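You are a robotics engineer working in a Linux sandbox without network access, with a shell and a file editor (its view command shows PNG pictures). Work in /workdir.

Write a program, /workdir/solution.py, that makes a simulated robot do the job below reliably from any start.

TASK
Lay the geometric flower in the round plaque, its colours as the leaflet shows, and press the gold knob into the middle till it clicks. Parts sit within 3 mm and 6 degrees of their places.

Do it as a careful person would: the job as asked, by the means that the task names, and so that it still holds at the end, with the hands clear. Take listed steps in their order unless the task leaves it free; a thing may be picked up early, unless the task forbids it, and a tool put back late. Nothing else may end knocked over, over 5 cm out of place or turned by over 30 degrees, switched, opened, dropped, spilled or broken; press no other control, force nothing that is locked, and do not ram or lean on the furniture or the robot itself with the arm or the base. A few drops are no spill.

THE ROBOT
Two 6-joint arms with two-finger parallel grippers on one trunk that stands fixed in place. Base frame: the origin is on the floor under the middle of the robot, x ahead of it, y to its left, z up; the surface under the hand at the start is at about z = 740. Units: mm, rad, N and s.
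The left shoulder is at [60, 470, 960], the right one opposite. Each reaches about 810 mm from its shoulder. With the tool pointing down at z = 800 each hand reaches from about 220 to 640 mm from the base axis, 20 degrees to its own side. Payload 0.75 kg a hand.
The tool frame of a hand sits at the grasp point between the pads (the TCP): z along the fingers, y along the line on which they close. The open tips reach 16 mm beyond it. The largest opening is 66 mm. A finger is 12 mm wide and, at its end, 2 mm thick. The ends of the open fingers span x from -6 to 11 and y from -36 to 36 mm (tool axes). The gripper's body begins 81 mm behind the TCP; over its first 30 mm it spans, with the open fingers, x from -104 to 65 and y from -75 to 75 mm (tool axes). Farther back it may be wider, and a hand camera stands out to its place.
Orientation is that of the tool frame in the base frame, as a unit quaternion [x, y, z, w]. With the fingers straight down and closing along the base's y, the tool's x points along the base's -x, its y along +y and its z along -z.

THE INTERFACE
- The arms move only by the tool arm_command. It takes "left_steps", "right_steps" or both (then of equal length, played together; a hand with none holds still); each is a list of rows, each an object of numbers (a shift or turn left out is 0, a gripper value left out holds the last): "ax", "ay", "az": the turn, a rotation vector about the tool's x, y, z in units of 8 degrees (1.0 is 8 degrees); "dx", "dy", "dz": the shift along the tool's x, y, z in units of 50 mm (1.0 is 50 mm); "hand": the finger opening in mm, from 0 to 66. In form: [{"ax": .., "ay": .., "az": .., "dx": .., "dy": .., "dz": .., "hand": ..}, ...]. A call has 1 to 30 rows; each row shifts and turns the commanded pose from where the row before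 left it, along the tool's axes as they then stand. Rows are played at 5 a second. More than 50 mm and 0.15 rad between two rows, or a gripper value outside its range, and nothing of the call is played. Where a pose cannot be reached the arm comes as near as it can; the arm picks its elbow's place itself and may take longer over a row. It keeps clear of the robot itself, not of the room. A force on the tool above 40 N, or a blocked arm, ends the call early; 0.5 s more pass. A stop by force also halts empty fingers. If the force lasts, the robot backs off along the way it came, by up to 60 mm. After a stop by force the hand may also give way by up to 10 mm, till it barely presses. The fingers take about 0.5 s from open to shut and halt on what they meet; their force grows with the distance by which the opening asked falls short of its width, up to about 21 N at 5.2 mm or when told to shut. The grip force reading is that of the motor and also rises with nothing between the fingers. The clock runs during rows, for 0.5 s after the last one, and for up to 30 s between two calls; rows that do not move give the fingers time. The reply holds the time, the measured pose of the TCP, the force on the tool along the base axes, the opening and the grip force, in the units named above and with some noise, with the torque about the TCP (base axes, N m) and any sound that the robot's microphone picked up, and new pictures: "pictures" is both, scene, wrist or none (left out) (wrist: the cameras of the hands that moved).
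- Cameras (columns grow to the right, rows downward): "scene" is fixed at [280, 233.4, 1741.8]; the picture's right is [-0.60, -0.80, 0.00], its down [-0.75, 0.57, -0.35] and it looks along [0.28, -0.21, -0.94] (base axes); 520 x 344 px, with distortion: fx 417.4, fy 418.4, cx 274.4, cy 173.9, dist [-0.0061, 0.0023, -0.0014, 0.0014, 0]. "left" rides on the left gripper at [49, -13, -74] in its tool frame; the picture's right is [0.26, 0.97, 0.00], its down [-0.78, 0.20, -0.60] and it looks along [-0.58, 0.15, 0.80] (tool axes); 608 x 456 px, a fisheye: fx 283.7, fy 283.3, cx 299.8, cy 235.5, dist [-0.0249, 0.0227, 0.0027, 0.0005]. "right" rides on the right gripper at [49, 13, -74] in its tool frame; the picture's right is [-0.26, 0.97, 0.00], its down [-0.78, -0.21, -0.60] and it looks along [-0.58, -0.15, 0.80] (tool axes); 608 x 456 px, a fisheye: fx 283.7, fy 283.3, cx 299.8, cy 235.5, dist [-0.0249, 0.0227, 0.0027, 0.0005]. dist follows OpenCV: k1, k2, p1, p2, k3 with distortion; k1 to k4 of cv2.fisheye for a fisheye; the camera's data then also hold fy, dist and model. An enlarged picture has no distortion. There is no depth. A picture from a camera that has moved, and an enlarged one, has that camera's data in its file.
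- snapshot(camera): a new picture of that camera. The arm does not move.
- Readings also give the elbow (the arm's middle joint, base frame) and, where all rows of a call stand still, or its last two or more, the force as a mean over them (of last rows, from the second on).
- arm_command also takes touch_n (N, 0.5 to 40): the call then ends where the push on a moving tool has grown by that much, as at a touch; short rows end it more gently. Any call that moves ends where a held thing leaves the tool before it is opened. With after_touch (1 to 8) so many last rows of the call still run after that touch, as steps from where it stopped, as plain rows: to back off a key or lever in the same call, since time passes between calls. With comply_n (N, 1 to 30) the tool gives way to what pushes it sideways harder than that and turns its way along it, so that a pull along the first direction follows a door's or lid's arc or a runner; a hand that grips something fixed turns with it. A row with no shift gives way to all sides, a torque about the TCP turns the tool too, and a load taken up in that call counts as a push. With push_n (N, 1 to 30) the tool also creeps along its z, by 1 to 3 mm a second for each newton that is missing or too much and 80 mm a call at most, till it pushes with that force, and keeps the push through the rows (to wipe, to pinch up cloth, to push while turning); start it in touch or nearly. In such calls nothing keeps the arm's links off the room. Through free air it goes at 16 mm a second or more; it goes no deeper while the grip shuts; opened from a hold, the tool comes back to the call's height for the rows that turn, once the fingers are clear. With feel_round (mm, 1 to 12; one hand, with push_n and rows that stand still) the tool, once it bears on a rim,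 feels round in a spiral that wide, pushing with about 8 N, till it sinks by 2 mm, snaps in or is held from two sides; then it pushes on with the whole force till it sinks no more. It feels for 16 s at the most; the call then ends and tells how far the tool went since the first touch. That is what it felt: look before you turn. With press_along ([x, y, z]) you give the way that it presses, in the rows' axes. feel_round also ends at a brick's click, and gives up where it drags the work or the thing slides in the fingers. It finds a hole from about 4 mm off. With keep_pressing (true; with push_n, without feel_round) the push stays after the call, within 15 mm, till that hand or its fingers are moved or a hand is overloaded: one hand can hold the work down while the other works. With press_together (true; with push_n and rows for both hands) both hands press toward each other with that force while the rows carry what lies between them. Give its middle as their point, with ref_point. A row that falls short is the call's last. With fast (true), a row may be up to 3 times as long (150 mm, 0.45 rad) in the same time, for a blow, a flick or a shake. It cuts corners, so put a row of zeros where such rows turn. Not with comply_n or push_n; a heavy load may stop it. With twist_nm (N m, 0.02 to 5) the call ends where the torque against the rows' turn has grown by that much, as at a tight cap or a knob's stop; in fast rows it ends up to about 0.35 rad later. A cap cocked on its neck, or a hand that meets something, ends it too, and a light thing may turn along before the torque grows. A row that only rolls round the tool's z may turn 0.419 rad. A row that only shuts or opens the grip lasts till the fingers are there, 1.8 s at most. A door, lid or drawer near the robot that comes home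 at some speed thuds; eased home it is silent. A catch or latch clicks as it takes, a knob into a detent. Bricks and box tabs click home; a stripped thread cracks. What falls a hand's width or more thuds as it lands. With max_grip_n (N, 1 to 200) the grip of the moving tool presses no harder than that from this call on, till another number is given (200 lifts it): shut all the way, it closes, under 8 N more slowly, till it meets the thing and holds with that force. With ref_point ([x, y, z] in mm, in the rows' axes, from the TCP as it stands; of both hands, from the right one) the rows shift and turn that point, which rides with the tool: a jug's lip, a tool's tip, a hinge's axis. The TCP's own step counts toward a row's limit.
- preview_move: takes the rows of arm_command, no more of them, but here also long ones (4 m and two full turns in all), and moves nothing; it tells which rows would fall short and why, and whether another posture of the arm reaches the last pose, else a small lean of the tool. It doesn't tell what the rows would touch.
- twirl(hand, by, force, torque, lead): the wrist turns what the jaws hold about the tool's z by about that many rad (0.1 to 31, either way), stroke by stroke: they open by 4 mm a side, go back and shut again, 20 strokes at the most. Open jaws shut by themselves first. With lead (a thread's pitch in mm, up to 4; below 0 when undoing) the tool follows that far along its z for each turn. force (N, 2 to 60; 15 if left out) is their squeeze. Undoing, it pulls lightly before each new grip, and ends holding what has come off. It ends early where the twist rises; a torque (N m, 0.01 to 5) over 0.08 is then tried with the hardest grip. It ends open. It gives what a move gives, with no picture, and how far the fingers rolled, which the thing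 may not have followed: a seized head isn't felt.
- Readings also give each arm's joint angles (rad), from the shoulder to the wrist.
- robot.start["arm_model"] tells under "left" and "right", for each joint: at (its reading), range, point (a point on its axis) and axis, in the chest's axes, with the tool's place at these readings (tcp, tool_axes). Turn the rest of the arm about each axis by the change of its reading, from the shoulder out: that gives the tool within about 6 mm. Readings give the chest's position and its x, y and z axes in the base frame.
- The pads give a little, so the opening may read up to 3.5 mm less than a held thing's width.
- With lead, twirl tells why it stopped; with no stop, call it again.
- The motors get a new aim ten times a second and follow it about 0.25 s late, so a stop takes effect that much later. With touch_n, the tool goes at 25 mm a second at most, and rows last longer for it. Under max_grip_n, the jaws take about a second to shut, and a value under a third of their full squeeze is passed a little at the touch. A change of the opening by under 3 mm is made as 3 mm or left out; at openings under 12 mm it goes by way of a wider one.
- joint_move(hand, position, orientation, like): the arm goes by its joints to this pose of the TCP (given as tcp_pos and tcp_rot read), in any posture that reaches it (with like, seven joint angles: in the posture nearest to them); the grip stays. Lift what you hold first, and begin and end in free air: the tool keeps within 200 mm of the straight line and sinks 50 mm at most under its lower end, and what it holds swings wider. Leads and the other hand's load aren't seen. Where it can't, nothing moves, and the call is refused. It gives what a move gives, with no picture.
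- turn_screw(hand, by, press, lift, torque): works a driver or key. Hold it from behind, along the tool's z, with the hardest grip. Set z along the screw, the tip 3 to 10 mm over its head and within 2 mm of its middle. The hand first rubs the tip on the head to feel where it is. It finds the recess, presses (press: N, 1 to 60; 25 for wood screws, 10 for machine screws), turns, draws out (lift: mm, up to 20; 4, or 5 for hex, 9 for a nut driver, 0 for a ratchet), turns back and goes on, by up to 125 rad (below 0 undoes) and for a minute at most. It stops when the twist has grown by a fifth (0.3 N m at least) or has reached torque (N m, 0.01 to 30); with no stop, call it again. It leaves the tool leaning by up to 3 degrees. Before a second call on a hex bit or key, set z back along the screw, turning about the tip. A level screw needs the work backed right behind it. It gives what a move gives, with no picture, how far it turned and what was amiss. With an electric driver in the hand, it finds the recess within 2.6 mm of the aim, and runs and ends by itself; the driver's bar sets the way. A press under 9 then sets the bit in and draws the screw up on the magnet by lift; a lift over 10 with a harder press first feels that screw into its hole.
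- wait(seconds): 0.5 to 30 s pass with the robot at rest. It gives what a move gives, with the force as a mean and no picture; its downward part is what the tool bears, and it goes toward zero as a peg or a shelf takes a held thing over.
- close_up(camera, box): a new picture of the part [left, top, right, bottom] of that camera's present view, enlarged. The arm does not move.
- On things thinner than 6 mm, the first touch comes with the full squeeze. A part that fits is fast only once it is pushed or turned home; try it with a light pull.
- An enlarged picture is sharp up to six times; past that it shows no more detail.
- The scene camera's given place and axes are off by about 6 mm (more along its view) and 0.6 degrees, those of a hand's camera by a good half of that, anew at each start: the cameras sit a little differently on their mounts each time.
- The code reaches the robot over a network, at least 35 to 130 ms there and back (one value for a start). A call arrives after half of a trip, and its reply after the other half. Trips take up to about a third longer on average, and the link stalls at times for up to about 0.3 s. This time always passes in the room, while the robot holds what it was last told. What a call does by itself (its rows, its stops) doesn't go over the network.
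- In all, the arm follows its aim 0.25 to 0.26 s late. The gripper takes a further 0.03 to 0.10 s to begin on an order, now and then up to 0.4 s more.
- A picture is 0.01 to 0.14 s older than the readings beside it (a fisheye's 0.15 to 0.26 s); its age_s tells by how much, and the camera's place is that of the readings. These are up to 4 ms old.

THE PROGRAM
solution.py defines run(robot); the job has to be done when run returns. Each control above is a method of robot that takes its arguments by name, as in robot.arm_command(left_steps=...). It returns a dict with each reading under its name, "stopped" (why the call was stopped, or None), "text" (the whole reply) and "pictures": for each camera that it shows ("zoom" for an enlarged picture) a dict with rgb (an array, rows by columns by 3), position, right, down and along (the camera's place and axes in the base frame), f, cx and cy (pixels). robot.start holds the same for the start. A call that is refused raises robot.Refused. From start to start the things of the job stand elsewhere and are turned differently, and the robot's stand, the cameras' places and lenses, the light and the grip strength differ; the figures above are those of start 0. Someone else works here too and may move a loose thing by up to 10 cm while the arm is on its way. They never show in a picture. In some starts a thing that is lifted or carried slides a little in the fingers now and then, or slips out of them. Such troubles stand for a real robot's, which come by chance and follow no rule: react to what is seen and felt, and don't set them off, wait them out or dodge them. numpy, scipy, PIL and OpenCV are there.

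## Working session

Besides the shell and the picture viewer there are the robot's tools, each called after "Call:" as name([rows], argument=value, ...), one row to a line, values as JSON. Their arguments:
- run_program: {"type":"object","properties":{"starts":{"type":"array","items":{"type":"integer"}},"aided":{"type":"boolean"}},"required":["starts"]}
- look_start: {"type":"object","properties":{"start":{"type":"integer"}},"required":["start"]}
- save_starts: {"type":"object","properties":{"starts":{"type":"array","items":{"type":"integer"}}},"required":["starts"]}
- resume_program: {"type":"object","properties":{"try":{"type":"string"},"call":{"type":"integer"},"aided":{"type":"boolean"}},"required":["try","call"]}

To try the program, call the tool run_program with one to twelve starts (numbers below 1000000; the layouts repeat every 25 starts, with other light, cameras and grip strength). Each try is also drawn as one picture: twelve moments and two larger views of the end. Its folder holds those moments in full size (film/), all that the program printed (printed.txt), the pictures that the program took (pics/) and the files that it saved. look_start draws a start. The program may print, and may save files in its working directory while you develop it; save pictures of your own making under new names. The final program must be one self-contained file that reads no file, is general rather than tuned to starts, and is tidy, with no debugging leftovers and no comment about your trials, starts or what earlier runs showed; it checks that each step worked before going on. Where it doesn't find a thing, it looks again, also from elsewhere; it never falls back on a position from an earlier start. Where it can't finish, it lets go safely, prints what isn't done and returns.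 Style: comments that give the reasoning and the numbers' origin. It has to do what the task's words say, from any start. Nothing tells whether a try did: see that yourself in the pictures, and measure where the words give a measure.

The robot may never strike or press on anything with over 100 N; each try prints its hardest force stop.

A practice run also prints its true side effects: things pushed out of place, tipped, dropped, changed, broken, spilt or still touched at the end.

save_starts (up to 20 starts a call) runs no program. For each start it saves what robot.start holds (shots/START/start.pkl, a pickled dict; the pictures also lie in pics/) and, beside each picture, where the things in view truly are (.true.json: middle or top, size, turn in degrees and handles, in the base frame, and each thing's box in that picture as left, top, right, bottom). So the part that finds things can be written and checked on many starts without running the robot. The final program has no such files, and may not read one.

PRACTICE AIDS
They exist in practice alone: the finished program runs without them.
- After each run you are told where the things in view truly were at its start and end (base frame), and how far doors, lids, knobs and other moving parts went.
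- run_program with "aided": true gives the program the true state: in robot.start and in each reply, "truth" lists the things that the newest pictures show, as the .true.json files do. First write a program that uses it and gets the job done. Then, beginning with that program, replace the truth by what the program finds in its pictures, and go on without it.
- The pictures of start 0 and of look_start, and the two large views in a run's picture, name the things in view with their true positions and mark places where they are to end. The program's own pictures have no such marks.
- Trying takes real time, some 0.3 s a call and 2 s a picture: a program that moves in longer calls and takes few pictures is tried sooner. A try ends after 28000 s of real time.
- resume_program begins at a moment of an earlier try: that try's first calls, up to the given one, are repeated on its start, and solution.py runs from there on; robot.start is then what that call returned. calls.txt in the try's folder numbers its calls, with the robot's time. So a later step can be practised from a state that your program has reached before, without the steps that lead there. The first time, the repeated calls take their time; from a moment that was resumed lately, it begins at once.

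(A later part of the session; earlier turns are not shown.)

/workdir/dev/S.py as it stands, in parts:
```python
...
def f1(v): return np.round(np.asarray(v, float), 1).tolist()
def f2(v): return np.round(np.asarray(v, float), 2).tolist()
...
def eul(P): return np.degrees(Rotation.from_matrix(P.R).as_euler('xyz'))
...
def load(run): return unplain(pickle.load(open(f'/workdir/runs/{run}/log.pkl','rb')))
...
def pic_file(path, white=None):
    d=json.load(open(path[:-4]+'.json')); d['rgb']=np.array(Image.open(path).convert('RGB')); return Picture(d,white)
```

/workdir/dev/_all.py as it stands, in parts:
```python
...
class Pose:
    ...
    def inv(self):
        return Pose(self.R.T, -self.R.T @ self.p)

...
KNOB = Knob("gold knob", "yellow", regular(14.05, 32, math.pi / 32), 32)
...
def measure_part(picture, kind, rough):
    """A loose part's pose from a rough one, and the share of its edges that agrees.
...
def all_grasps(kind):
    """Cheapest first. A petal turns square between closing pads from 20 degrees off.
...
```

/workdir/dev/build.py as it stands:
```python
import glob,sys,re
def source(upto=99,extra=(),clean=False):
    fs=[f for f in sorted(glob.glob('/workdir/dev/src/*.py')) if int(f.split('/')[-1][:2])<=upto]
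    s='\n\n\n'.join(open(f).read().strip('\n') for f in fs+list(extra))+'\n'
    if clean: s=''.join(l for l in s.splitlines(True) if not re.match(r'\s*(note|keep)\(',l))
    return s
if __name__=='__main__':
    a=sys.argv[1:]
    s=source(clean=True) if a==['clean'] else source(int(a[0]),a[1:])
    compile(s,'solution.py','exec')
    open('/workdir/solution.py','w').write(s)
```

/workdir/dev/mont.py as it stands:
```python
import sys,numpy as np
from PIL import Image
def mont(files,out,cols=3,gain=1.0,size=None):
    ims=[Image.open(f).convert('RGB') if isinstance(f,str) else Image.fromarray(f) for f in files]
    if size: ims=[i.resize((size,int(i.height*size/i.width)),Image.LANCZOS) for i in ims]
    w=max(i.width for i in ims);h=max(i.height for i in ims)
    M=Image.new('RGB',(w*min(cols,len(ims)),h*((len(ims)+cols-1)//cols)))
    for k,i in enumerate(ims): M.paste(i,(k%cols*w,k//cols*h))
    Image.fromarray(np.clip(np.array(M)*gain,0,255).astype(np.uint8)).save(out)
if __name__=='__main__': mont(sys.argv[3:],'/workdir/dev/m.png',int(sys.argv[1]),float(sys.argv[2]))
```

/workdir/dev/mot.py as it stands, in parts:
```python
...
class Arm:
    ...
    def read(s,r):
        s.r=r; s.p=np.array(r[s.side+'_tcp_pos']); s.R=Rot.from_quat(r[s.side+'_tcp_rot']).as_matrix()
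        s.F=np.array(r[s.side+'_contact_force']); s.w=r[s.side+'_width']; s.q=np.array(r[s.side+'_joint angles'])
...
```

View /workdir/dev/m.png

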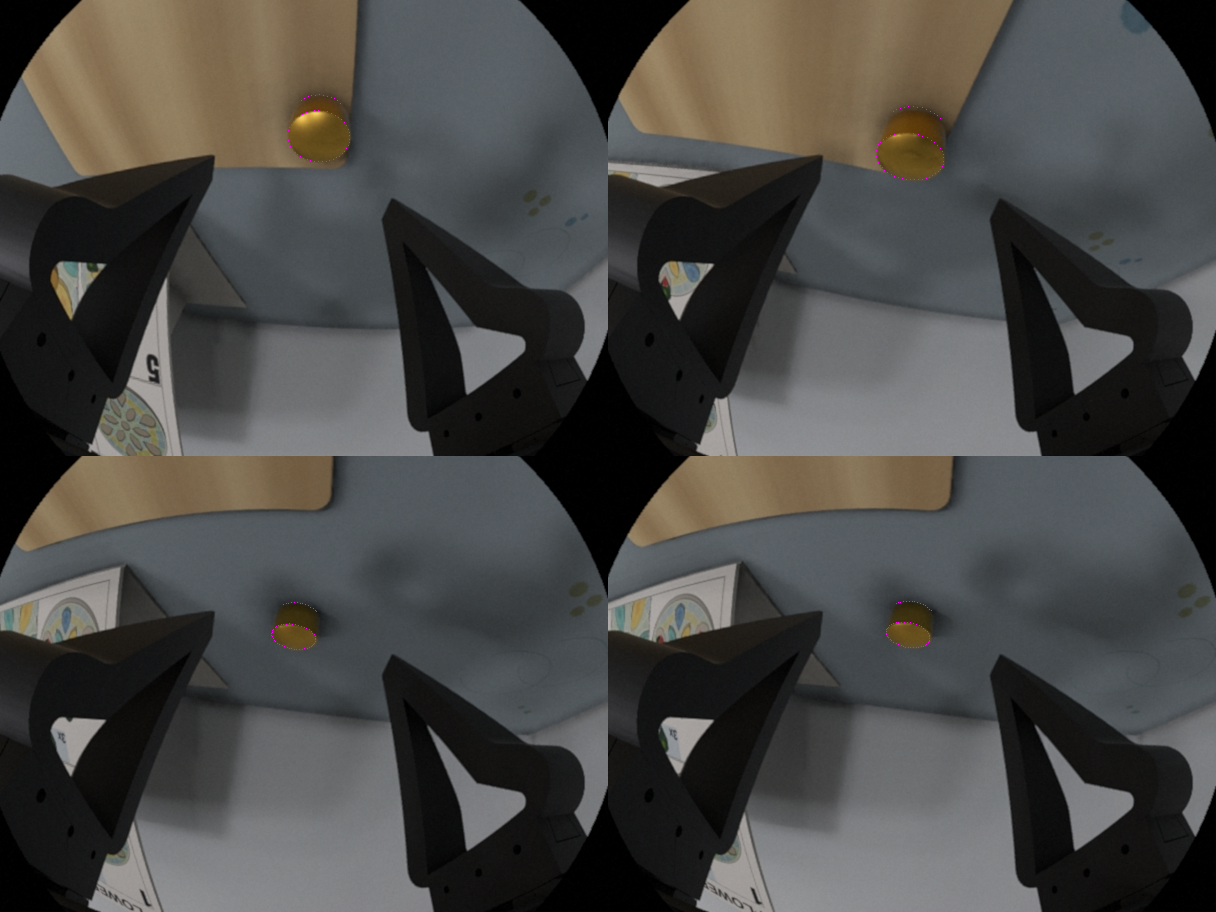

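```bash
cd /workdir/dev; cp ../solution.py keep_sol.py; cat > ../solution.py <<'E'
def run(robot):
    print(robot.start['text'][:260])
    r=robot.snapshot(camera='left')
    print([t for t in r.get('truth',[]) if 'knob' in t['name']])
    for w in (36,31,26,20):
        r=robot.arm_command(left_steps=[{'hand':w},{'dx':0},{'dx':0}],pictures='wrist')
        print(w,r['left_width'],r['left_tcp_pos'],[t['centre'] for t in r.get('truth',[]) if 'knob' in t['name']])
E
sed -n 568,576p ../runs/050_start83/calls.txt
```

```text
568 888.0 s arm_command
569 889.8 s arm_command
570 891.3 s arm_command
571 891.5 s snapshot
572 893.8 s arm_command
573 895.6 s arm_command
574 896.8 s arm_command
575 898.1 s arm_command
576 900.1 s arm_command
```

Call:
resume_program(try="050_start83", call=573, aided=true)

```text
start 83: the program ran to its end; ended at 901 s after 5 calls; force stops 0; side effects: none; picture: runs/051_start83/film.png
truly, at the start (base frame, mm): round plaque middle [583.0, -59.0, 751.0], turned 96.0 degrees; yellow petal middle [528.0, 269.0, 754.0], turned 7.0 degrees; teal petal middle [528.0, 205.0, 754.0], turned -5.0 degrees; yellow petal middle [614.0, 269.0, 754.0], turned -8.0 degrees; teal petal middle [528.0, 141.0, 754.0], turned 3.0 degrees; yellow petal middle [682.0, 111.0, 754.0], turned -18.0 degrees; teal petal middle [656.0, 186.0, 754.0], turned 156.0 degrees; blue petal middle [477.0, -415.0, 753.0], turned -118.0 degrees; green petal middle [587.0, -421.0, 753.0], turned -13.0 degrees; blue petal middle [592.0, -239.0, 754.0], turned 99.0 degrees; green petal middle [629.0, -333.0, 754.0], turned 74.0 degrees; blue petal middle [673.0, -426.0, 752.0], turned -178.0 degrees; green petal middle [507.0, -233.0, 754.0],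 turned 11.0 degrees; gold knob middle [681.0, 290.0, 756.0], turned 43.0 degrees; slim petal board middle [598.0, 205.0, 743.0], turned -90.0 degrees; wide petal board middle [598.0, -315.0, 743.0], turned -90.0 degrees
truly, at the end (base frame, mm): round plaque middle [357.0, 6.0, 751.0], turned 97.0 degrees; yellow petal middle [364.0, -45.0, 765.0], turned -82.0 degrees; teal petal middle [405.0, -15.0, 765.0], turned -23.0 degrees; yellow petal middle [400.0, 38.0, 765.0], turned 37.0 degrees; teal petal middle [316.0, -24.0, 765.0], turned -143.0 degrees; yellow petal middle [309.0, 27.0, 765.0], turned 157.0 degrees; teal petal middle [351.0, 59.0, 765.0], turned 98.0 degrees; blue petal middle [410.0, -64.0, 765.0], turned -53.0 degrees; green petal middle [305.0, 76.0, 765.0], turned 127.0 degrees; blue petal middle [271.0, -4.0, 765.0], turned -173.0 degrees; green petal middle [322.0, -75.0, 765.0], turned -113.0 degrees; blue petal middle [391.0, 86.0, 765.0], turned 67.0 degrees; green petal middle [444.0, 17.0, 765.0], turned 7.0 degrees; gold knob middle [690.0, 290.0, 756.0], turned 59.0 degrees; slim petal board middle [598.0, 205.0, 743.0], turned -90.0 degrees; flower leaflet middle [861.0, -14.0, 873.0], turned -84.0 degrees
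time_s: 895.6
left_tcp_pos: [671.0, 294.4, 773.8]
left_tcp_rot: [-0.032, 0.983, -0.004, 0.178]
left_contact_force: [-6.8, 1.7, 0.8]
left_mean force: [-6.47, 2.08, 1.27]
left_wrist_torque: [0.0, 0.09, 0.03]
left_width: 43.8
left_grip_force: 0.0
left_joint angle
[{'name': 'gold knob', 'centre': [681.0, 290.0, 756.0], 'size': [28.0, 28.0, 21.0], 'yaw': 43.0, 'tilt': 0, 'foot_top_z': [746.0, 767.0]}]
36 35.8 [672.1, 294.1, 774.3] [[681.0, 290.0, 756.0]]
31 30.8 [672.7, 293.3, 774.2] [[681.0, 290.0, 756.0]]
26 25.8 [672.5, 293.4, 774.0] [[688.0, 290.0, 756.0]]
20 19.8 [672.2, 293.5, 774.2] [[690.0, 290.0, 756.0]]
```

```bash
cd /workdir/dev; ls ../runs/051_start83/pics; python3 - <<'E'
from S import *
fs=sorted(glob.glob('/workdir/runs/051_start83/pics/*left.png'))[-5:]
ims=[cv2.resize(np.array(Image.open(f).convert('RGB'))[90:290,190:430],None,fx=2,fy=2,interpolation=cv2.INTER_CUBIC) for f in fs]
while len(ims)<6: ims.append(ims[-1]*0)
Image.fromarray(np.vstack([np.hstack(ims[:3]),np.hstack(ims[3:6])])).save('m.png')
E
grep -E 'dq|pressed|ALIGN' ../runs/050_start83/notes.txt | cut -c1-200 | grep -B1 -A1 'pressed\|ALIGN'; grep -E ' held |PLAN' ../runs/050_start83/notes.txt | cut -c1-130 | awk '/PLAN/{print; getline; print}' | head -40
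```

```text
629_left.json
629_left.png
630_left.json
630_left.png
631_left.json
631_left.png
632_left.json
632_left.png
633_left.json
633_left.png
26 left dq [-0.61, -0.21, 0.01, 1.53, -1.38, 1.99] shift [-5.0, -2.3, -6.5] cam [-0.03, -0.14, 0.0] [-1.3, -0.2, -1.2] res [1.1, 1.7, 1.0, 0.7, 1.5, 1.1, 1.1]
29 pressed [3.3, 1.0, 3.8] [4.9, -1.0, 10.6] [-3.9, 4.8, 7.4]
31 left dq [-0.59, -0.25, 0.11, 1.53, -1.45, 2.01] shift [-5.0, -2.6, -10.2] cam [-0.03, -0.14, 0.0] [-1.4, -0.1, -5.1] res [1.1, 1.9, 0.8, 1.3, 1.5, 1.1, 1.0]
--
49 right dq [0.54, -0.31, -0.0, -1.64, -3.04, 2.88] shift [-13.8, -0.1, -5.0] cam [0.19, -0.05, 0.0] [-1.2, 1.8, -1.5] res [1.4, 1.2, 0.7, 0.8, 1.2, 1.1, 0.7]
53 pressed [0.7, -0.9, -0.1] [2.0, 0.6, 7.5] [-1.6, -1.6, 9.7]
55 right dq [0.54, -0.31, -0.0, -1.64, -3.04, 2.88] shift [-13.8, -0.1, -5.0] cam [0.19, -0.05, 0.0] [-1.2, 1.8, -1.5] res [1.4, 1.2, 0.7, 0.8, 1.2, 1.1, 0.7]
58 ALIGN [-9.4, -1.3, 0.0]
126 PLAN yellow petal pocket 4 direct True lengthwise False [0.0, -0.14] cost 0.1 opening 41.0
136 held [1.5, 0.5, 23.6] [0.2, 0.5, 1.3] [0.0, -0.1, -0.3] 0.93
153 PLAN yellow petal pocket 0 direct True lengthwise False [3.14, 0.14] cost 0.1 opening 41.0
162 held [1.6, 0.5, 25.0] [0.2, -0.5, 0.4] [0.0, 0.0, 0.3] 0.93
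189 PLAN yellow petal pocket 2 direct False lengthwise False [3.14, 0.77] cost 5.0 opening 41.0
205 PLAN yellow petal pocket 2 direct True lengthwise False [0.0, 0.0] cost 0.0 opening 41.0
230 PLAN teal petal pocket 5 direct True lengthwise False [0.0, -0.07] cost 0.0 opening 41.0
239 held [0.5, 0.5, 23.9] [-0.0, 0.5, 1.2] [0.0, -0.1, 0.1] 0.94
257 PLAN teal petal pocket 3 direct True lengthwise False [0.0, -0.07] cost 0.0 opening 41.0
266 held [-0.1, 0.4, 23.0] [-0.2, 0.4, 1.4] [-0.0, -0.0, 0.2] 0.96
281 PLAN teal petal pocket 1 direct True lengthwise False [3.14, 0.49] cost 0.8 opening 41.0
292 held [2.9, 0.5, 21.7] [1.1, -0.5, 0.9] [-0.1, -0.1, -0.2] 0.76
311 PLAN blue petal pocket 10 direct True lengthwise False [0.0, 0.0] cost 0.5 opening 51.9
320 held [-1.0, -0.2, 23.9] [0.8, -0.2, 0.7] [0.0, -0.0, 0.2] 0.87
336 PLAN blue petal pocket 6 direct True lengthwise False [0.0, -0.42] cost 0.6 opening 51.9
345 held [6.1, -0.5, 17.8] [-4.6, -0.5, 4.2] [-0.2, 0.0, 0.6] 0.89
389 PLAN blue petal pocket 8 direct True lengthwise False [0.0, 0.0] cost 0.5 opening 51.9
398 held [-1.5, -0.2, 23.2] [0.7, -0.2, 1.4] [0.0, -0.1, -0.3] 0.85
414 PLAN blue petal pocket 6 direct False lengthwise False [3.14, 0.21] cost 3.2 opening 51.9
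429 PLAN blue petal pocket 6 direct True lengthwise False [0.0, -0.42] cost 1.9 opening 54.5
454 PLAN blue petal pocket 6 direct True lengthwise False [0.0, -0.56] cost 1.0 opening 51.9
464 held [4.1, 0.3, 25.0] [0.5, 0.3, 0.5] [-0.1, -0.2, 0.1] 0.88
482 PLAN green petal pocket 11 direct True lengthwise False [0.0, -0.35] cost 0.4 opening 51.9
492 held [3.6, -0.3, 23.8] [-0.5, -0.3, 0.6] [-0.1, 0.1, 0.1] 0.82
507 PLAN green petal pocket 7 direct True lengthwise False [0.0, -0.28] cost 0.2 opening 51.9
516 held [3.3, -0.2, 23.9] [-0.4, -0.2, 0.9] [-0.0, 0.0, 0.0] 0.88
532 PLAN green petal pocket 9 direct True lengthwise False [3.14, -0.28] cost 0.3 opening 51.9
541 held [-3.3, -0.0, 25.2] [-0.7, 0.0, 0.6] [0.1, 0.1, -0.2] 0.93
567 PLAN gold knob pocket 12 direct True lengthwise False [0.0, -0.42] cost 0.5 opening 44.0
567 PLAN gold knob pocket 12 direct True lengthwise False [0.0, -0.42] cost 0.5 opening 44.0
```

View /workdir/dev/m.png

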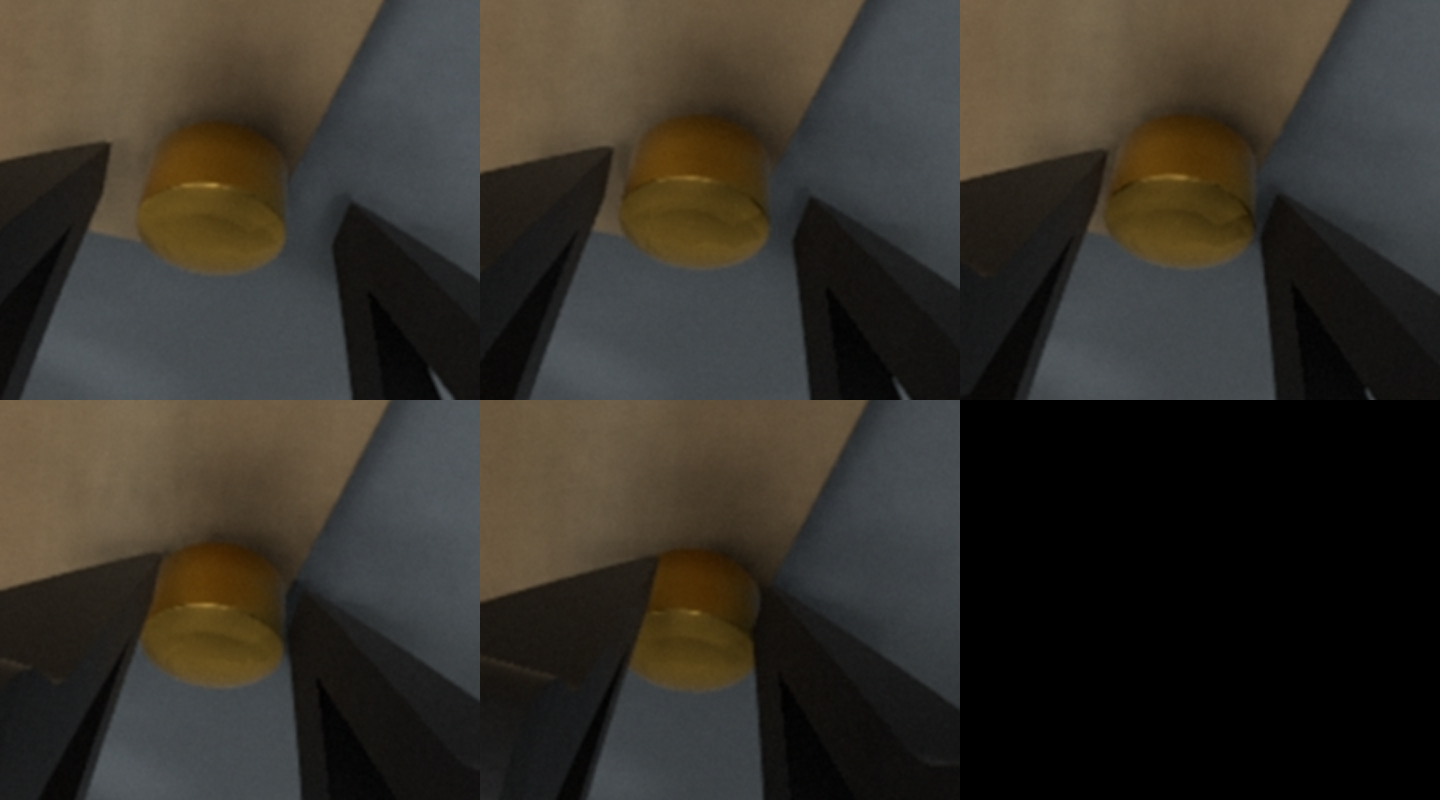

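```bash
cd /workdir/dev; cat > f5.py <<'E'
from S import *
L=load('050_start83')
es=[e for e in L if e['tag']=='find' and e['name']=='gold knob'][:2]
e=es[1]; mount=e['pic'].tool.inv()@e['pic'].pose
m0=e['pic'].read.inv()
g=[g for g in all_grasps(KNOB) if abs(g.key[1]+.42)<.01][0]
print('wanted knob in tool',f1(g.hold.inv().p))
st=[s for s in L if s['tag']=='steer' and s['n']==573][0]
fix=e['pic'].tool@e['pic'].read.inv()
tool=fix@st['read']
print('expected from last look',f1((tool.inv()@e['best']).p))
for n in (629,630,631,632):
    p=pic_file(f'/workdir/runs/051_start83/pics/{n}_left.png',e['pic'].white)
    p.pose=tool@mount
    q,sh=measure_part(p,KNOB,e['best']); print(n,f1((tool.inv()@q).p),f1(q.p),f1(eul(q)),f2(sh))
# held knob offsets in other runs
for f in sorted(glob.glob('/workdir/runs/0[45]*/notes.txt')):
    T=open(f).read().split('\n')
    for i,l in enumerate(T):
        if 'PLAN gold knob' in l and 'direct True' in l:
            h=[x for x in T[i:i+14] if ' held ' in x]; pe=[x for x in T[i:i+14] if 'pick err' in x]
            if h: print(f.split('/')[-2],l.split('False')[-1][:14],pe[-1].split('err')[1],h[0].split('held')[1])
E
python3 f5.py | cut -c1-140 | head -70
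```

```text
wanted knob in tool [4.0, 0.0, 24.9]
expected from last look [2.2, -1.5, 24.7]
629 [-1.4, -0.6, 28.5] [692.2, 288.8, 742.3] [1.8, -1.6, 0.0] 0.77
630 [-0.1, -0.3, 28.9] [691.0, 289.2, 741.5] [1.7, -1.7, -0.1] 0.67
631 [3.4, 0.1, 24.5] [686.2, 289.4, 744.2] [1.3, 0.7, 0.0] 0.74
632 [-6.7, 1.2, 31.4] [698.1, 290.7, 741.7] [2.4, -1.5, -0.0] 0.69
041_start107  [0.0, -0.21]   [-0.5, 0.4, -0.8]  [0.5, 0.8, 24.8] [0.6, 0.8, -0.4] [-0.2, -1.4, 0.5] 0.78
041_start112  [0.0, -0.21]   [-1.6, 0.2, -2.3]  [-1.5, 0.7, 22.8] [1.1, 0.7, 0.5] [-0.1, -0.8, 0.1] 0.9
041_start37  [0.0, -0.21]   [1.0, -1.7, 0.2]  [2.7, 0.9, 25.4] [0.8, 0.9, -0.4] [1.6, -1.3, -4.3] 0.83
041_start41  [0.0, -0.35]   [1.2, 1.0, 1.4]  [2.9, 0.4, 26.5] [1.7, 0.4, 0.1] [-0.5, 0.4, 1.2] 0.87
042_start37  [0.0, -0.28]   [0.1, -0.3, -0.2]  [1.1, 0.4, 24.8] [1.5, 0.4, 0.5] [-0.9, -0.1, 2.0] 0.88
044_start106  [0.0, -0.28]   [-0.2, 1.1, -2.2]  [0.1, 0.7, 21.2] [0.7, 0.7, 2.1] [0.7, 0.9, -1.7] 0.88
044_start107  [0.0, -0.14]   [-1.1, -0.4, -1.8]  [-0.9, 0.8, 23.5] [1.0, 0.8, -0.1] [0.4, -0.9, -0.8] 0.8
044_start110  [0.0, -0.14]   [-1.5, -0.1, -1.6]  [-0.5, 0.3, 22.7] [-0.1, 0.3, 0.7] [-0.2, -1.0, 0.4] 0.83
044_start113  [0.0, -0.42]   [-0.4, -0.3, -1.2]  [2.7, 0.6, 23.3] [0.2, 0.6, 0.7] [0.9, 1.0, -1.4] 0.93
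045_start47  [0.0, -0.28]   [-0.7, 0.4, 0.6]  [1.1, 0.6, 25.7] [0.9, 0.6, 0.3] [-0.0, -0.7, 0.0] 0.92
045_start48  [0.0, -0.21]   [0.0, 0.1, 0.3]  [0.3, 1.1, 25.6] [1.7, 1.1, -0.1] [0.6, -1.9, -1.8] 0.88
045_start49  [0.0, -0.63]   [-2.2, -1.2, -1.7]  [5.1, 0.0, 18.8] [-3.5, 0.0, 2.7] [-0.2, 3.2, 0.3] 0.8
045_start49  [0.0, 0.0] co  [0.3, -0.7, 0.9]  [1.8, -0.0, 24.7] [-1.4, -0.0, 0.7] [-0.0, 1.1, 0.0] 0.62
045_start50  [0.0, 0.0] co  [0.3, -0.1, 0.1]  [1.6, -0.2, 22.9] [-1.1, -0.2, 1.7] [-0.2, 1.9, 0.1] 0.69
045_start51  [0.0, -0.28]   [-1.6, -0.3, -0.1]  [1.1, -0.4, 25.0] [-0.3, -0.4, 0.2] [-0.6, 0.3, 1.7] 0.92
045_start53  [0.0, -0.14]   [-1.5, -0.3, -1.3]  [-1.3, 0.7, 23.3] [0.7, 0.7, 0.6] [-0.2, -0.1, 0.5] 0.82
045_start54  [0.0, -0.56]   [-1.3, -0.4, -1.2]  [2.6, 0.4, 24.9] [1.7, 0.4, -0.1] [-0.0, -1.0, 0.0] 0.82
045_start55  [0.0, -0.21]   [0.4, -0.9, 1.8]  [1.7, 0.3, 26.7] [1.4, 0.3, 0.1] [-0.2, 0.8, 0.6] 0.85
045_start55  [0.0, -0.42]   [-0.3, 1.0, 1.8]  [2.9, -0.3, 25.5] [-0.4, -0.3, 1.2] [0.0, 1.7, -0.1] 0.85
045_start60  [0.0, -0.14]   [0.2, 0.4, -0.7]  [0.5, 0.7, 24.5] [1.0, 0.7, -0.3] [0.3, -1.0, -0.5] 0.78
045_start65  [0.0, -0.28]   [0.8, 0.4, 0.3]  [3.0, 1.2, 24.5] [0.1, 1.2, 0.6] [-0.3, 0.9, 0.7] 0.74
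045_start69  [0.0, -0.49]   [0.8, -1.1, 0.6]  [7.7, 0.6, 21.6] [-2.9, 0.6, 2.2] [0.5, 2.6, -0.9] 0.77
046_start59  [0.0, 0.0] co  [-0.4, -1.0, -1.8]  [-0.4, -0.1, 21.5] [-0.2, -0.1, 1.0] [-0.5, 2.0, 0.4] 0.71
047_start59  [0.0, 0.0] co  [1.0, 0.2, 1.7]  [1.0, -0.3, 23.2] [0.1, -0.3, 2.8] [-1.3, 1.8, 1.0] 0.66
048_start70  [0.0, -0.28]   [-0.3, 0.4, 0.2]  [1.9, 0.6, 25.4] [0.3, 0.6, -0.1] [0.5, 0.5, -1.0] 0.9
048_start71  [0.0, -0.56]   [-0.0, -0.1, -0.7]  [3.6, 1.0, 24.6] [1.5, 1.0, 0.2] [0.5, -0.2, -0.6] 0.8
048_start72  [0.0, -0.28]   [-0.1, 0.3, -1.5]  [2.0, 0.5, 23.1] [-0.3, 0.5, 0.4] [0.0, 1.6, -0.0] 0.79
048_start73  [0.0, -0.21]   [0.4, 0.7, -1.4]  [0.8, 0.2, 24.3] [1.3, 0.2, -0.7] [-1.0, -0.3, 2.9] 0.82
048_start74  [0.0, -0.63]   [0.1, -0.4, 0.3]  [6.2, -0.1, 20.7] [-2.1, -0.1, 3.1] [-1.1, 2.0, 1.0] 0.73
048_start74  [0.0, 0.0] co  [-0.8, -0.1, -0.5]  [-3.5, 0.1, 23.4] [2.7, 0.1, 0.6] [0.9, -16.6, 4.9] 0.78
048_start75  [0.0, 0.0] co  [0.6, 0.4, -0.8]  [1.1, -0.2, 20.7] [-0.5, -0.2, 2.9] [-0.1, 1.4, 0.1] 0.69
048_start76  [0.0, -0.28]   [-1.3, 0.0, -0.3]  [1.5, 0.1, 24.2] [-0.5, 0.1, 0.8] [-1.4, 0.5, 3.3] 0.92
048_start77  [0.0, -0.07]   [-0.8, 0.5, 0.1]  [-0.4, -0.0, 23.3] [0.1, -0.0, 1.6] [-0.5, 0.3, 0.7] 0.76
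048_start78  [0.0, -0.07]   [-0.2, 0.7, 1.4]  [0.0, 0.2, 26.1] [0.5, 0.2, 0.3] [-1.4, -0.7, 1.8] 0.75
048_start79  [0.0, -0.49]   [-0.6, -0.4, -0.8]  [3.5, 0.2, 19.6] [-1.6, 0.2, 4.3] [-0.7, 1.5, 1.0] 0.8
048_start79  [0.0, 0.0] co  [-0.7, -0.1, 0.5]  [0.5, 0.2, 24.4] [-0.4, 0.2, 0.6] [0.9, 0.7, -0.3] 0.69
048_start80  [0.0, -0.21]   [0.0, -0.9, -0.9]  [0.7, 0.7, 23.4] [0.9, 0.7, 0.8] [-0.3, 0.6, 0.8] 0.8
048_start81  [0.0, -0.28]   [0.8, -0.4, 1.0]  [3.2, 0.7, 26.3] [0.8, 0.7, -0.4] [0.9, -0.6, -2.3] 0.78
050_start82  [0.0, -0.14]   [-1.7, 0.6, -1.1]  [-1.4, 0.8, 24.6] [0.8, 0.8, -0.5] [1.3, -0.2, -2.6] 0.75
050_start84  [0.0, 0.0] co  [0.4, -1.3, 1.5]  [1.6, 0.3, 23.3] [-1.2, 0.3, 2.3] [0.5, 2.6, -0.6] 0.73
050_start85  [0.0, -0.14]   [0.2, -0.1, 1.9]  [0.7, 0.5, 26.3] [1.0, 0.5, 0.5] [-0.7, -0.8, 1.3] 0.78
050_start86  [0.0, -0.28]   [-0.0, -1.0, 0.7]  [3.2, 1.2, 24.8] [-0.2, 1.2, 0.7] [0.1, 2.0, -0.2] 0.87
050_start87  [0.0, -0.21]   [-1.6, 0.3, -0.6]  [-1.0, 0.7, 24.9] [1.1, 0.7, 0.0] [-0.8, -0.0, 2.4] 0.92
050_start88  [0.0, -0.42]   [-1.6, -0.0, -2.3]  [1.9, 0.5, 22.0] [-1.0, 0.5, 1.2] [0.4, 0.5, -0.6] 0.87
050_start88  [0.0, 0.0] co  [0.3, 0.7, -0.5]  [0.3, -0.1, 23.1] [0.4, -0.1, 0.8] [-0.1, -0.8, -0.0] 0.72
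050_start89  [0.0, -0.63]   [-0.8, -0.3, -0.2]  [5.8, 0.1, 22.1] [-1.7, 0.1, 1.5] [0.0, 1.1, -0.0] 0.72
050_start89  [0.0, 0.0] co  [0.3, 0.1, -1.1]  [-0.8, -0.1, 23.8] [0.6, -0.1, -0.4] [0.3, 0.3, -0.1] 0.74
050_start90  [0.0, -0.28]   [1.1, 0.7, 0.5]  [1.5, 1.2, 24.8] [1.3, 1.2, 1.0] [-0.1, 1.0, 0.3] 0.85
050_start91  [0.0, -0.35]   [-0.6, 0.2, -1.0]  [2.7, 0.6, 23.6] [-0.8, 0.6, 0.4] [-0.2, 1.0, 0.4] 0.92
050_start92  [0.0, 0.0] co  [-0.6, -1.0, 0.4]  [0.0, 0.2, 23.4] [-0.7, 0.2, 1.5] [-0.5, 0.6, 0.2] 0.71
050_start94  [0.0, -0.49]   [0.3, 0.4, -1.0]  [4.7, 0.9, 20.9] [-1.7, 0.9, 2.4] [0.7, 1.3, -1.2] 0.77
050_start94  [0.0, 0.0] co  [0.4, -1.5, 0.4]  [0.0, 0.4, 23.6] [-0.9, 0.4, 1.3] [-0.3, 0.1, 0.0] 0.74
```

```bash
cd /workdir/dev; cat > ../solution.py <<'E'
def run(robot):
    def show(tag,r): print(tag,r['time_s'],r['left_width'],r['left_grip_force'],r['left_tcp_pos'],r['stopped'],[t['centre'] for t in r.get('truth',[]) if 'knob' in t['name']])
    Z={'dx':0}
    show('light',robot.arm_command(left_steps=[{'dx':0,'hand':0},Z],max_grip_n=5,pictures='wrist'))
    show('light',robot.arm_command(left_steps=[{'dx':0,'hand':0},Z],max_grip_n=5,pictures='wrist'))
    show('open',robot.arm_command(left_steps=[{'dx':0,'hand':48},Z,Z],pictures='wrist'))
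    show('move',robot.arm_command(left_steps=[{'dx':-0.15,'dz':0.055},{'dx':-0.15,'dz':0.055},Z,Z,Z],pictures='wrist'))
    show('light',robot.arm_command(left_steps=[{'dx':0,'hand':0},Z],max_grip_n=5,pictures='wrist'))
    show('full',robot.arm_command(left_steps=[{'dx':0,'hand':0},Z],max_grip_n=200,pictures='wrist'))
    show('full',robot.arm_command(left_steps=[Z,Z],pictures='wrist'))
E
```

```text
(no output)
```

Call:
resume_program(try="050_start83", call=573, aided=true)

```text
start 83: the program ran to its end; ended at 907 s after 7 calls; force stops 0; side effects: plaque boss is still touched; picture: runs/052_start83/film.png
truly, at the start (base frame, mm): round plaque middle [583.0, -59.0, 751.0], turned 96.0 degrees; yellow petal middle [528.0, 269.0, 754.0], turned 7.0 degrees; teal petal middle [528.0, 205.0, 754.0], turned -5.0 degrees; yellow petal middle [614.0, 269.0, 754.0], turned -8.0 degrees; teal petal middle [528.0, 141.0, 754.0], turned 3.0 degrees; yellow petal middle [682.0, 111.0, 754.0], turned -18.0 degrees; teal petal middle [656.0, 186.0, 754.0], turned 156.0 degrees; blue petal middle [477.0, -415.0, 753.0], turned -118.0 degrees; green petal middle [587.0, -421.0, 753.0], turned -13.0 degrees; blue petal middle [592.0, -239.0, 754.0], turned 99.0 degrees; green petal middle [629.0, -333.0, 754.0], turned 74.0 degrees; blue petal middle [673.0, -426.0, 752.0], turned -178.0 degrees; green petal middle [507.0, -233.0, 754.0], turned 11.0 degrees; gold knob middle [681.0, 290.0, 756.0], turned 43.0 degrees; slim petal board middle [598.0, 205.0, 743.0], turned -90.0 degrees; wide petal board middle [598.0, -315.0, 743.0], turned -90.0 degrees
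truly, at the end (base frame, mm): round plaque middle [357.0, 6.0, 751.0], turned 97.0 degrees; yellow petal middle [364.0, -45.0, 765.0], turned -82.0 degrees; teal petal middle [405.0, -15.0, 765.0], turned -23.0 degrees; yellow petal middle [400.0, 38.0, 765.0], turned 37.0 degrees; teal petal middle [316.0, -24.0, 765.0], turned -143.0 degrees; yellow petal middle [309.0, 27.0, 765.0], turned 157.0 degrees; teal petal middle [351.0, 59.0, 765.0], turned 98.0 degrees; blue petal middle [410.0, -64.0, 765.0], turned -53.0 degrees; green petal middle [305.0, 76.0, 765.0], turned 127.0 degrees; blue petal middle [271.0, -4.0, 765.0], turned -173.0 degrees; green petal middle [322.0, -75.0, 765.0], turned -113.0 degrees; blue petal middle [391.0, 86.0, 765.0], turned 67.0 degrees; green petal middle [444.0, 17.0, 765.0], turned 7.0 degrees; gold knob middle [695.0, 288.0, 756.0], turned 9.0 degrees; slim petal board middle [598.0, 205.0, 743.0], turned -90.0 degrees; flower leaflet middle [861.0, -14.0, 873.0], turned -84.0 degrees
light 899.0 0.0 22.5 [673.5, 293.4, 774.2] None [[695.0, 290.0, 756.0]]
light 900.0 0.0 22.4 [673.5, 293.3, 774.1] None [[695.0, 290.0, 756.0]]
open 901.3 47.8 0.1 [673.1, 293.5, 773.8] None [[695.0, 290.0, 756.0]]
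move 902.9 47.8 0.1 [687.7, 290.8, 774.5] None [[695.0, 290.0, 756.0]]
light 905.3 27.0 4.9 [688.9, 291.1, 774.8] None [[696.0, 288.0, 756.0]]
full 906.3 26.2 32.5 [688.9, 291.1, 774.8] None [[695.0, 288.0, 756.0]]
full 907.2 26.2 32.7 [688.9, 291.1, 774.8] None [[695.0, 288.0, 756.0]]
```

```bash
cd /workdir/dev; wc -l src/*; cat src/50_arm.py
```

```text
   144 src/10_geom.py
    51 src/20_shapes.py
   173 src/30_plaque.py
   317 src/40_parts.py
   282 src/50_arm.py
    69 src/55_calib.py
    87 src/60_scene.py
    47 src/62_leaflet.py
   144 src/65_grasp.py
   232 src/70_job.py
   157 src/75_slide.py
   336 src/80_lay.py
   107 src/90_run.py
  2146 total
# ---------------------------------------------------------------- The arms

class Trouble(Exception):
    """A step did not go as planned."""


# A fit to a picture that shows something quite different can end in a numeric error; that is one more failed look.
FAULTS = (Trouble, ArithmeticError, LookupError, ValueError, cv2.error)


class Link:
    """The robot's controls, with an ear on every reply."""

    def __init__(self, robot):
        self.robot, self.start, self.clicks = robot, robot.start, 0

    def call(self, control, **arguments):
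        try:
            reply = getattr(self.robot, control)(**arguments)
        except self.robot.Refused as refusal:
            raise Trouble(f"the robot refused a call: {refusal}") from refusal
        self.clicks += len(re.findall(r"heard:.*(?:snap|click)", reply["text"]))
        return reply

    def picture(self, camera, box, white):
        if box is None:
            return Picture(self.call("snapshot", camera=camera)["pictures"][camera], white)
        return Picture(self.call("close_up", camera=camera, box=[int(v) for v in box])["pictures"]["zoom"], white)


POINTING_DOWN = np.diag([-1.0, 1.0, -1.0])
FINGERTIP = np.array([0.0, 0.0, 16.0])
# Outer points of the hand in the tool's frame, from its data: the fingers' rails, the camera, the box opposite
# to it, and the wrist.
GRIPPER_BODY = np.array([(x, y * side, z) for side in (-1, 1) for x, y, z in (
    (25, 75, -81), (-25, 75, -81), (65, 25, -74), (-104, 30, -100), (40, 40, -160), (-40, 40, -160))])
# The robot does not let its hands into this corner before its own stand.
STAND_FRONT, STAND_TOP = 172.0, 875.0
# N mm per rad of each joint. At the tool they make 2.3 N/mm upward, 1 N/mm outward and only 0.3 N/mm sideways.
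STIFFNESS = 1e3 * np.array([80, 330, 300, 30, 115, 30])
NO_FORCE = np.zeros(3)


def tool_axes(yaw, fingers=-EZ):
    """Tool orientation with the fingers along a vector and the camera looking toward yaw."""
    return swing(-EZ, fingers) @ turn(EZ * yaw) @ POINTING_DOWN


def tool_yaw(R):
    return heading(-(swing(R[:, 2], -EZ) @ R)[:, 0])


class Arm:
    """One arm, with three poses of its tool: the aim that it was sent, the reading, and the true pose.

    The reading differs from the aim by the joints' sag and friction, which steer makes up for. The true pose
    differs from the reading by errors: six joint offsets and a shift, then the camera's turn and shift on its mount.
    """

    def __init__(self, link, side):
        self.link, self.side = link, side
        start = link.start
        model = start["arm_model"][side]
        points = np.array(model["point"])
        self.shoulder = points[1] + start["chest position"]
        self.sign = np.sign(self.shoulder[1])
        self.upper, self.fore, self.hand = np.linalg.norm(np.diff([*points[[1, 3, 5]], model["tcp"]], axis=0), axis=1)
        upper_arm = unit(points[3] - points[1])
        self.lowest_elbow = math.asin(upper_arm[2]) - (model["range"][1][1] - model["at"][1])
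        self.errors = np.zeros(15)
        self.white = self.load = None
        self.take(start)
        # slack tells, from -1 to 1, where in its band of friction each joint stands.
        self.aim, self.slack, self.sag = self.read, np.zeros(6), np.zeros(6)
        self.mount = self.read.inv() @ Picture(start["pictures"][side]).pose

    def take(self, reply):
        self.read = Pose(Rotation.from_quat(reply[self.side + "_tcp_rot"]).as_matrix(), reply[self.side + "_tcp_pos"])
        self.width = reply[self.side + "_width"]
        self.force = np.array(reply[self.side + "_contact_force"])

    def wrist(self, pose):
        return pose.p - self.hand * pose.R[:, 2]

    def stretch(self, pose):
        return np.linalg.norm(self.wrist(pose) - self.shoulder)

    def bearing(self, point):
        return heading(np.asarray(point)[:2] - self.shoulder[:2])

    def roll(self, pose):
        return wrap(tool_yaw(pose.R) - self.bearing(self.wrist(pose)))

    def joints(self, pose):
        """A point and the direction of each joint's axis, with the elbow up."""
        wrist = self.wrist(pose)
        span = self.stretch(pose)
        out = (wrist - self.shoulder) / span
        across = unit(np.cross(EZ, out))
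        along = min((span ** 2 + self.upper ** 2 - self.fore ** 2) / (2 * span), self.upper - 1)
        elbow = self.shoulder + along * out + math.sqrt(self.upper ** 2 - along ** 2) * np.cross(out, across)
        forearm, fingers = unit(wrist - elbow), pose.R[:, 2]
        return [(self.shoulder, EZ), (self.shoulder, across), (elbow, across),
                (wrist, forearm), (wrist, unit(np.cross(forearm, fingers))), (wrist, fingers)]

    def reaches(self, pose, margin):
        """Whether the joints can bring the tool to this true pose; margin is an angle left to their stops."""
        read = self.reading(pose)
        if self.stretch(read) > self.upper + self.fore - 8 - 200 * margin or abs(self.roll(read)) > 2.9 - 3 * margin:
            return False
        body = read(GRIPPER_BODY)
        if ((body[:, 0] < STAND_FRONT) & (body[:, 2] < STAND_TOP)).any():
            return False
        _, (_, across), (elbow, _), (_, forearm), (_, wrist_axis), (_, fingers) = self.joints(read)
        bend = math.atan2(np.cross(forearm, fingers) @ across, forearm @ fingers)
        spin = heading(wrist_axis @ read.R[:, [1, 0]])
        # With the fingers in line with the forearm, two of the wrist's joints fall together.
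        if not 0.2 + margin < bend < 2.0 or abs(spin) > 3.0 - 3 * margin:
            return False
        return math.asin((elbow[2] - self.shoulder[2]) / self.upper) > self.lowest_elbow + 0.01 + margin

    def reaching(self, point, yaw, margin, least=0.0):
        """A tool pose at this point that leans outward no more than it has to; yaw None looks outward."""
        out = self.bearing(point)
        for lean in np.arange(least, 0.8, 0.035):
            fingers = math.sin(lean) * level(out) - math.cos(lean) * EZ
            pose = Pose(tool_axes(out if yaw is None else yaw, fingers), point)
            if self.reaches(pose, margin):
                return pose
        raise Trouble(f"a place is beyond the {self.side} arm's reach")

    def short_of(self, point):
        """The point, drawn in to where a leaning hand can still turn freely to look."""
        return point - level(self.bearing(point)) * max(0, apart(point, self.shoulder) - 705)

    def tips_at(self, point, yaw, margin):
        """The same, with the fingertips at the point."""
        pose = self.reaching(point + EZ * FINGERTIP[2], yaw, margin + 0.01)
        return pose.shifted(point - pose(FINGERTIP))

    def jacobian(self, read):
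        return np.array([np.r_[np.cross(axis, read.p - point), axis] for point, axis in self.joints(read)]).T

    def joint_changes(self, start, end):
        """How far each joint turns from a pose to one nearby."""
        return np.linalg.solve(self.jacobian(start), np.r_[end.p - start.p, turn_vector(end.R @ start.R.T)])

    def bent(self, read, angles):
        """The pose after each joint has turned by a small angle."""
        fix = Pose()
        for (point, axis), angle in zip(self.joints(read), angles):
            R = turn(axis * angle)
            fix = fix @ Pose(R, point - R @ point)
        return fix @ read

    def dead_band(self, read):
        """How far each joint trails its aim by friction; at the shoulder this grows with the arm's leverage."""
        return np.array([0.002, 2.8e-5 * apart(read.p, self.shoulder), 0.005, 0.002, 0.002, 0.002])

    def true(self, read, errors=None):
        errors = self.errors if errors is None else errors
        return self.bent(read, errors[:6]).shifted(errors[6:9])

    def reading(self, pose):
        read = pose
        for _ in range(3):
            read = read @ self.true(read).inv() @ pose
        return read

    def camera_mount(self, errors):
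        return Pose(turn(errors[9:12]) @ self.mount.R, self.mount.p + errors[12:15])

    @property
    def pose(self):
        return self.true(self.read)

    @property
    def lag(self):
        return self.read.p - self.aim.p

    def route(self, start, end, step):
        """Poses on a straight line; the roll is blended against the arm's plane, so never through its stop."""
        roll = self.roll(start)
        rolled = self.roll(end) - roll
        lean = turn_vector(swing(start.R[:, 2], end.R[:, 2]))
        swung = wrap(self.bearing(self.wrist(end)) - self.bearing(self.wrist(start))) + rolled
        count = math.ceil(max(1, np.linalg.norm(end.p - start.p) / step, math.hypot(swung, *lean) / 0.115))
        poses = []
        for s in np.arange(1, count + 1) / count:
            p, fingers = start.p + s * (end.p - start.p), turn(s * lean) @ start.R[:, 2]
            poses.append(Pose(tool_axes(self.bearing(p - self.hand * fingers) + roll + s * rolled, fingers), p))
        return poses

    def rows(self, aims):
        """Rows of arm_command that lead through these aims, one a row unless that passes 50 mm or 0.15 rad."""
        rows, last = [], self.aim
        for aim in aims:
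            step = last.inv() @ aim
            spin = turn_vector(step.R)
            parts = math.ceil(max(1, np.linalg.norm(spin) / 0.145, np.linalg.norm(step.p) / 48))
            for k in range(parts):
                values = np.r_[turn(-spin * k / parts) @ step.p / 50, np.degrees(spin) / 8] / parts
                rows.append(dict(zip(("dx", "dy", "dz", "ax", "ay", "az"), map(float, values))))
            last = aim
        return rows

    def move(self, pose, step=35, grip=None, rest=0):
        """Send the aim to a pose, for moves in free air where a centimetre does not matter."""
        play({self: self.route(self.aim, self.reading(pose), step)}, grip, rest)
        if rest:
            self.learn_sag(1)

    def steer(self, *poses, force=None, step=8, grip=None):
        """Bring the tool itself, not just its aim, through these poses; force is what it shall push with there.

        The force comes from the joints' own give, so the tool moves on by force / stiffness if nothing holds it.
        """
        reads, aims, slack = [self.read], [], self.slack
        for pose in poses:
            reads += self.route(reads[-1], self.reading(pose), step)
        for last, read in zip(reads, reads[1:]):
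            # A joint that has to turn by more than a milliradian is dragged to the far side of its band.
            slack = np.clip(slack - self.joint_changes(last, read) / 0.001, -1, 1)
            bend = 0 if force is None else self.jacobian(read)[:3].T @ force / STIFFNESS
            aims.append(self.bent(read, bend - self.sag - slack * self.dead_band(read)))
        play({self: aims}, grip, rest=3)
        keep('steer', side=self.side, goal=reads[-1], start=reads[0], read=self.read, aim=self.aim, force=force, stretch=self.stretch(reads[-1]), F=self.force)
        if force is None:
            self.learn_sag(0.6)

    def learn_sag(self, weight):
        """In free air, what friction does not explain of the lag is sag; 0.05 rad is more than any payload makes."""
        sag = self.joint_changes(self.aim, self.read) - self.slack * self.dead_band(self.read)
        self.sag += weight * (sag / max(1, abs(sag).max() / 0.05) - self.sag)

    def feel_down(self, most):
        """After a move downward, go on down till the hand stops following; False if it met nothing.

        The arm gives by 1 mm for 2.3 N, so steps of 4 mm end with a push of 6 to 15 N.
        """
        for _ in range(math.ceil(most / 4)):
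            height = self.read.p[2]
            play({self: [self.aim.shifted(-4 * EZ)]}, rest=3)
            note('feel', f1(height - self.read.p[2]), f1(self.force))
            if height - self.read.p[2] < 1.5:
                return True
        return False

    def set_grip(self, width):
        play({self: []}, min(66, width), rest=2)

    def look(self, box=None):
        """A picture of the hand's camera; its pose is the true one as far as it is known."""
        picture = self.link.picture(self.side, box, self.white)
        picture.read = picture.pose @ self.mount.inv()
        picture.tool = self.true(picture.read)
        picture.pose = picture.tool @ self.camera_mount(self.errors)
        return picture


def play(moves, grip=None, rest=0):
    """Send one arm or both through their aims; rest rows of standing still let them catch up."""
    rows = {arm: arm.rows(aims) for arm, aims in moves.items()}
    count = max(map(len, rows.values())) + rest
    for arm_rows in rows.values():
        arm_rows += [{"dx": 0.0} for _ in range(count - len(arm_rows))]
        if grip is not None:
            arm_rows[0]["hand"] = float(grip)
    link = next(iter(moves)).link
    for k in range(0, count, 30):
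        reply = link.call("arm_command", **{arm.side + "_steps": rows[arm][k:k + 30] for arm in moves})
        for arm in moves:
            arm.take(reply)
        if reply["stopped"] or "out of reach" in reply["text"]:
            # After a stop, the next rows count from where the hand is.
            for arm in moves:
                arm.aim = arm.read
            raise Trouble(reply["stopped"] or "a hand fell short of its way")
    for arm, aims in moves.items():
        for aim in aims:
            arm.slack = np.clip(arm.slack - arm.joint_changes(arm.aim, aim) / arm.dead_band(aim), -1, 1)
            arm.aim = aim
```

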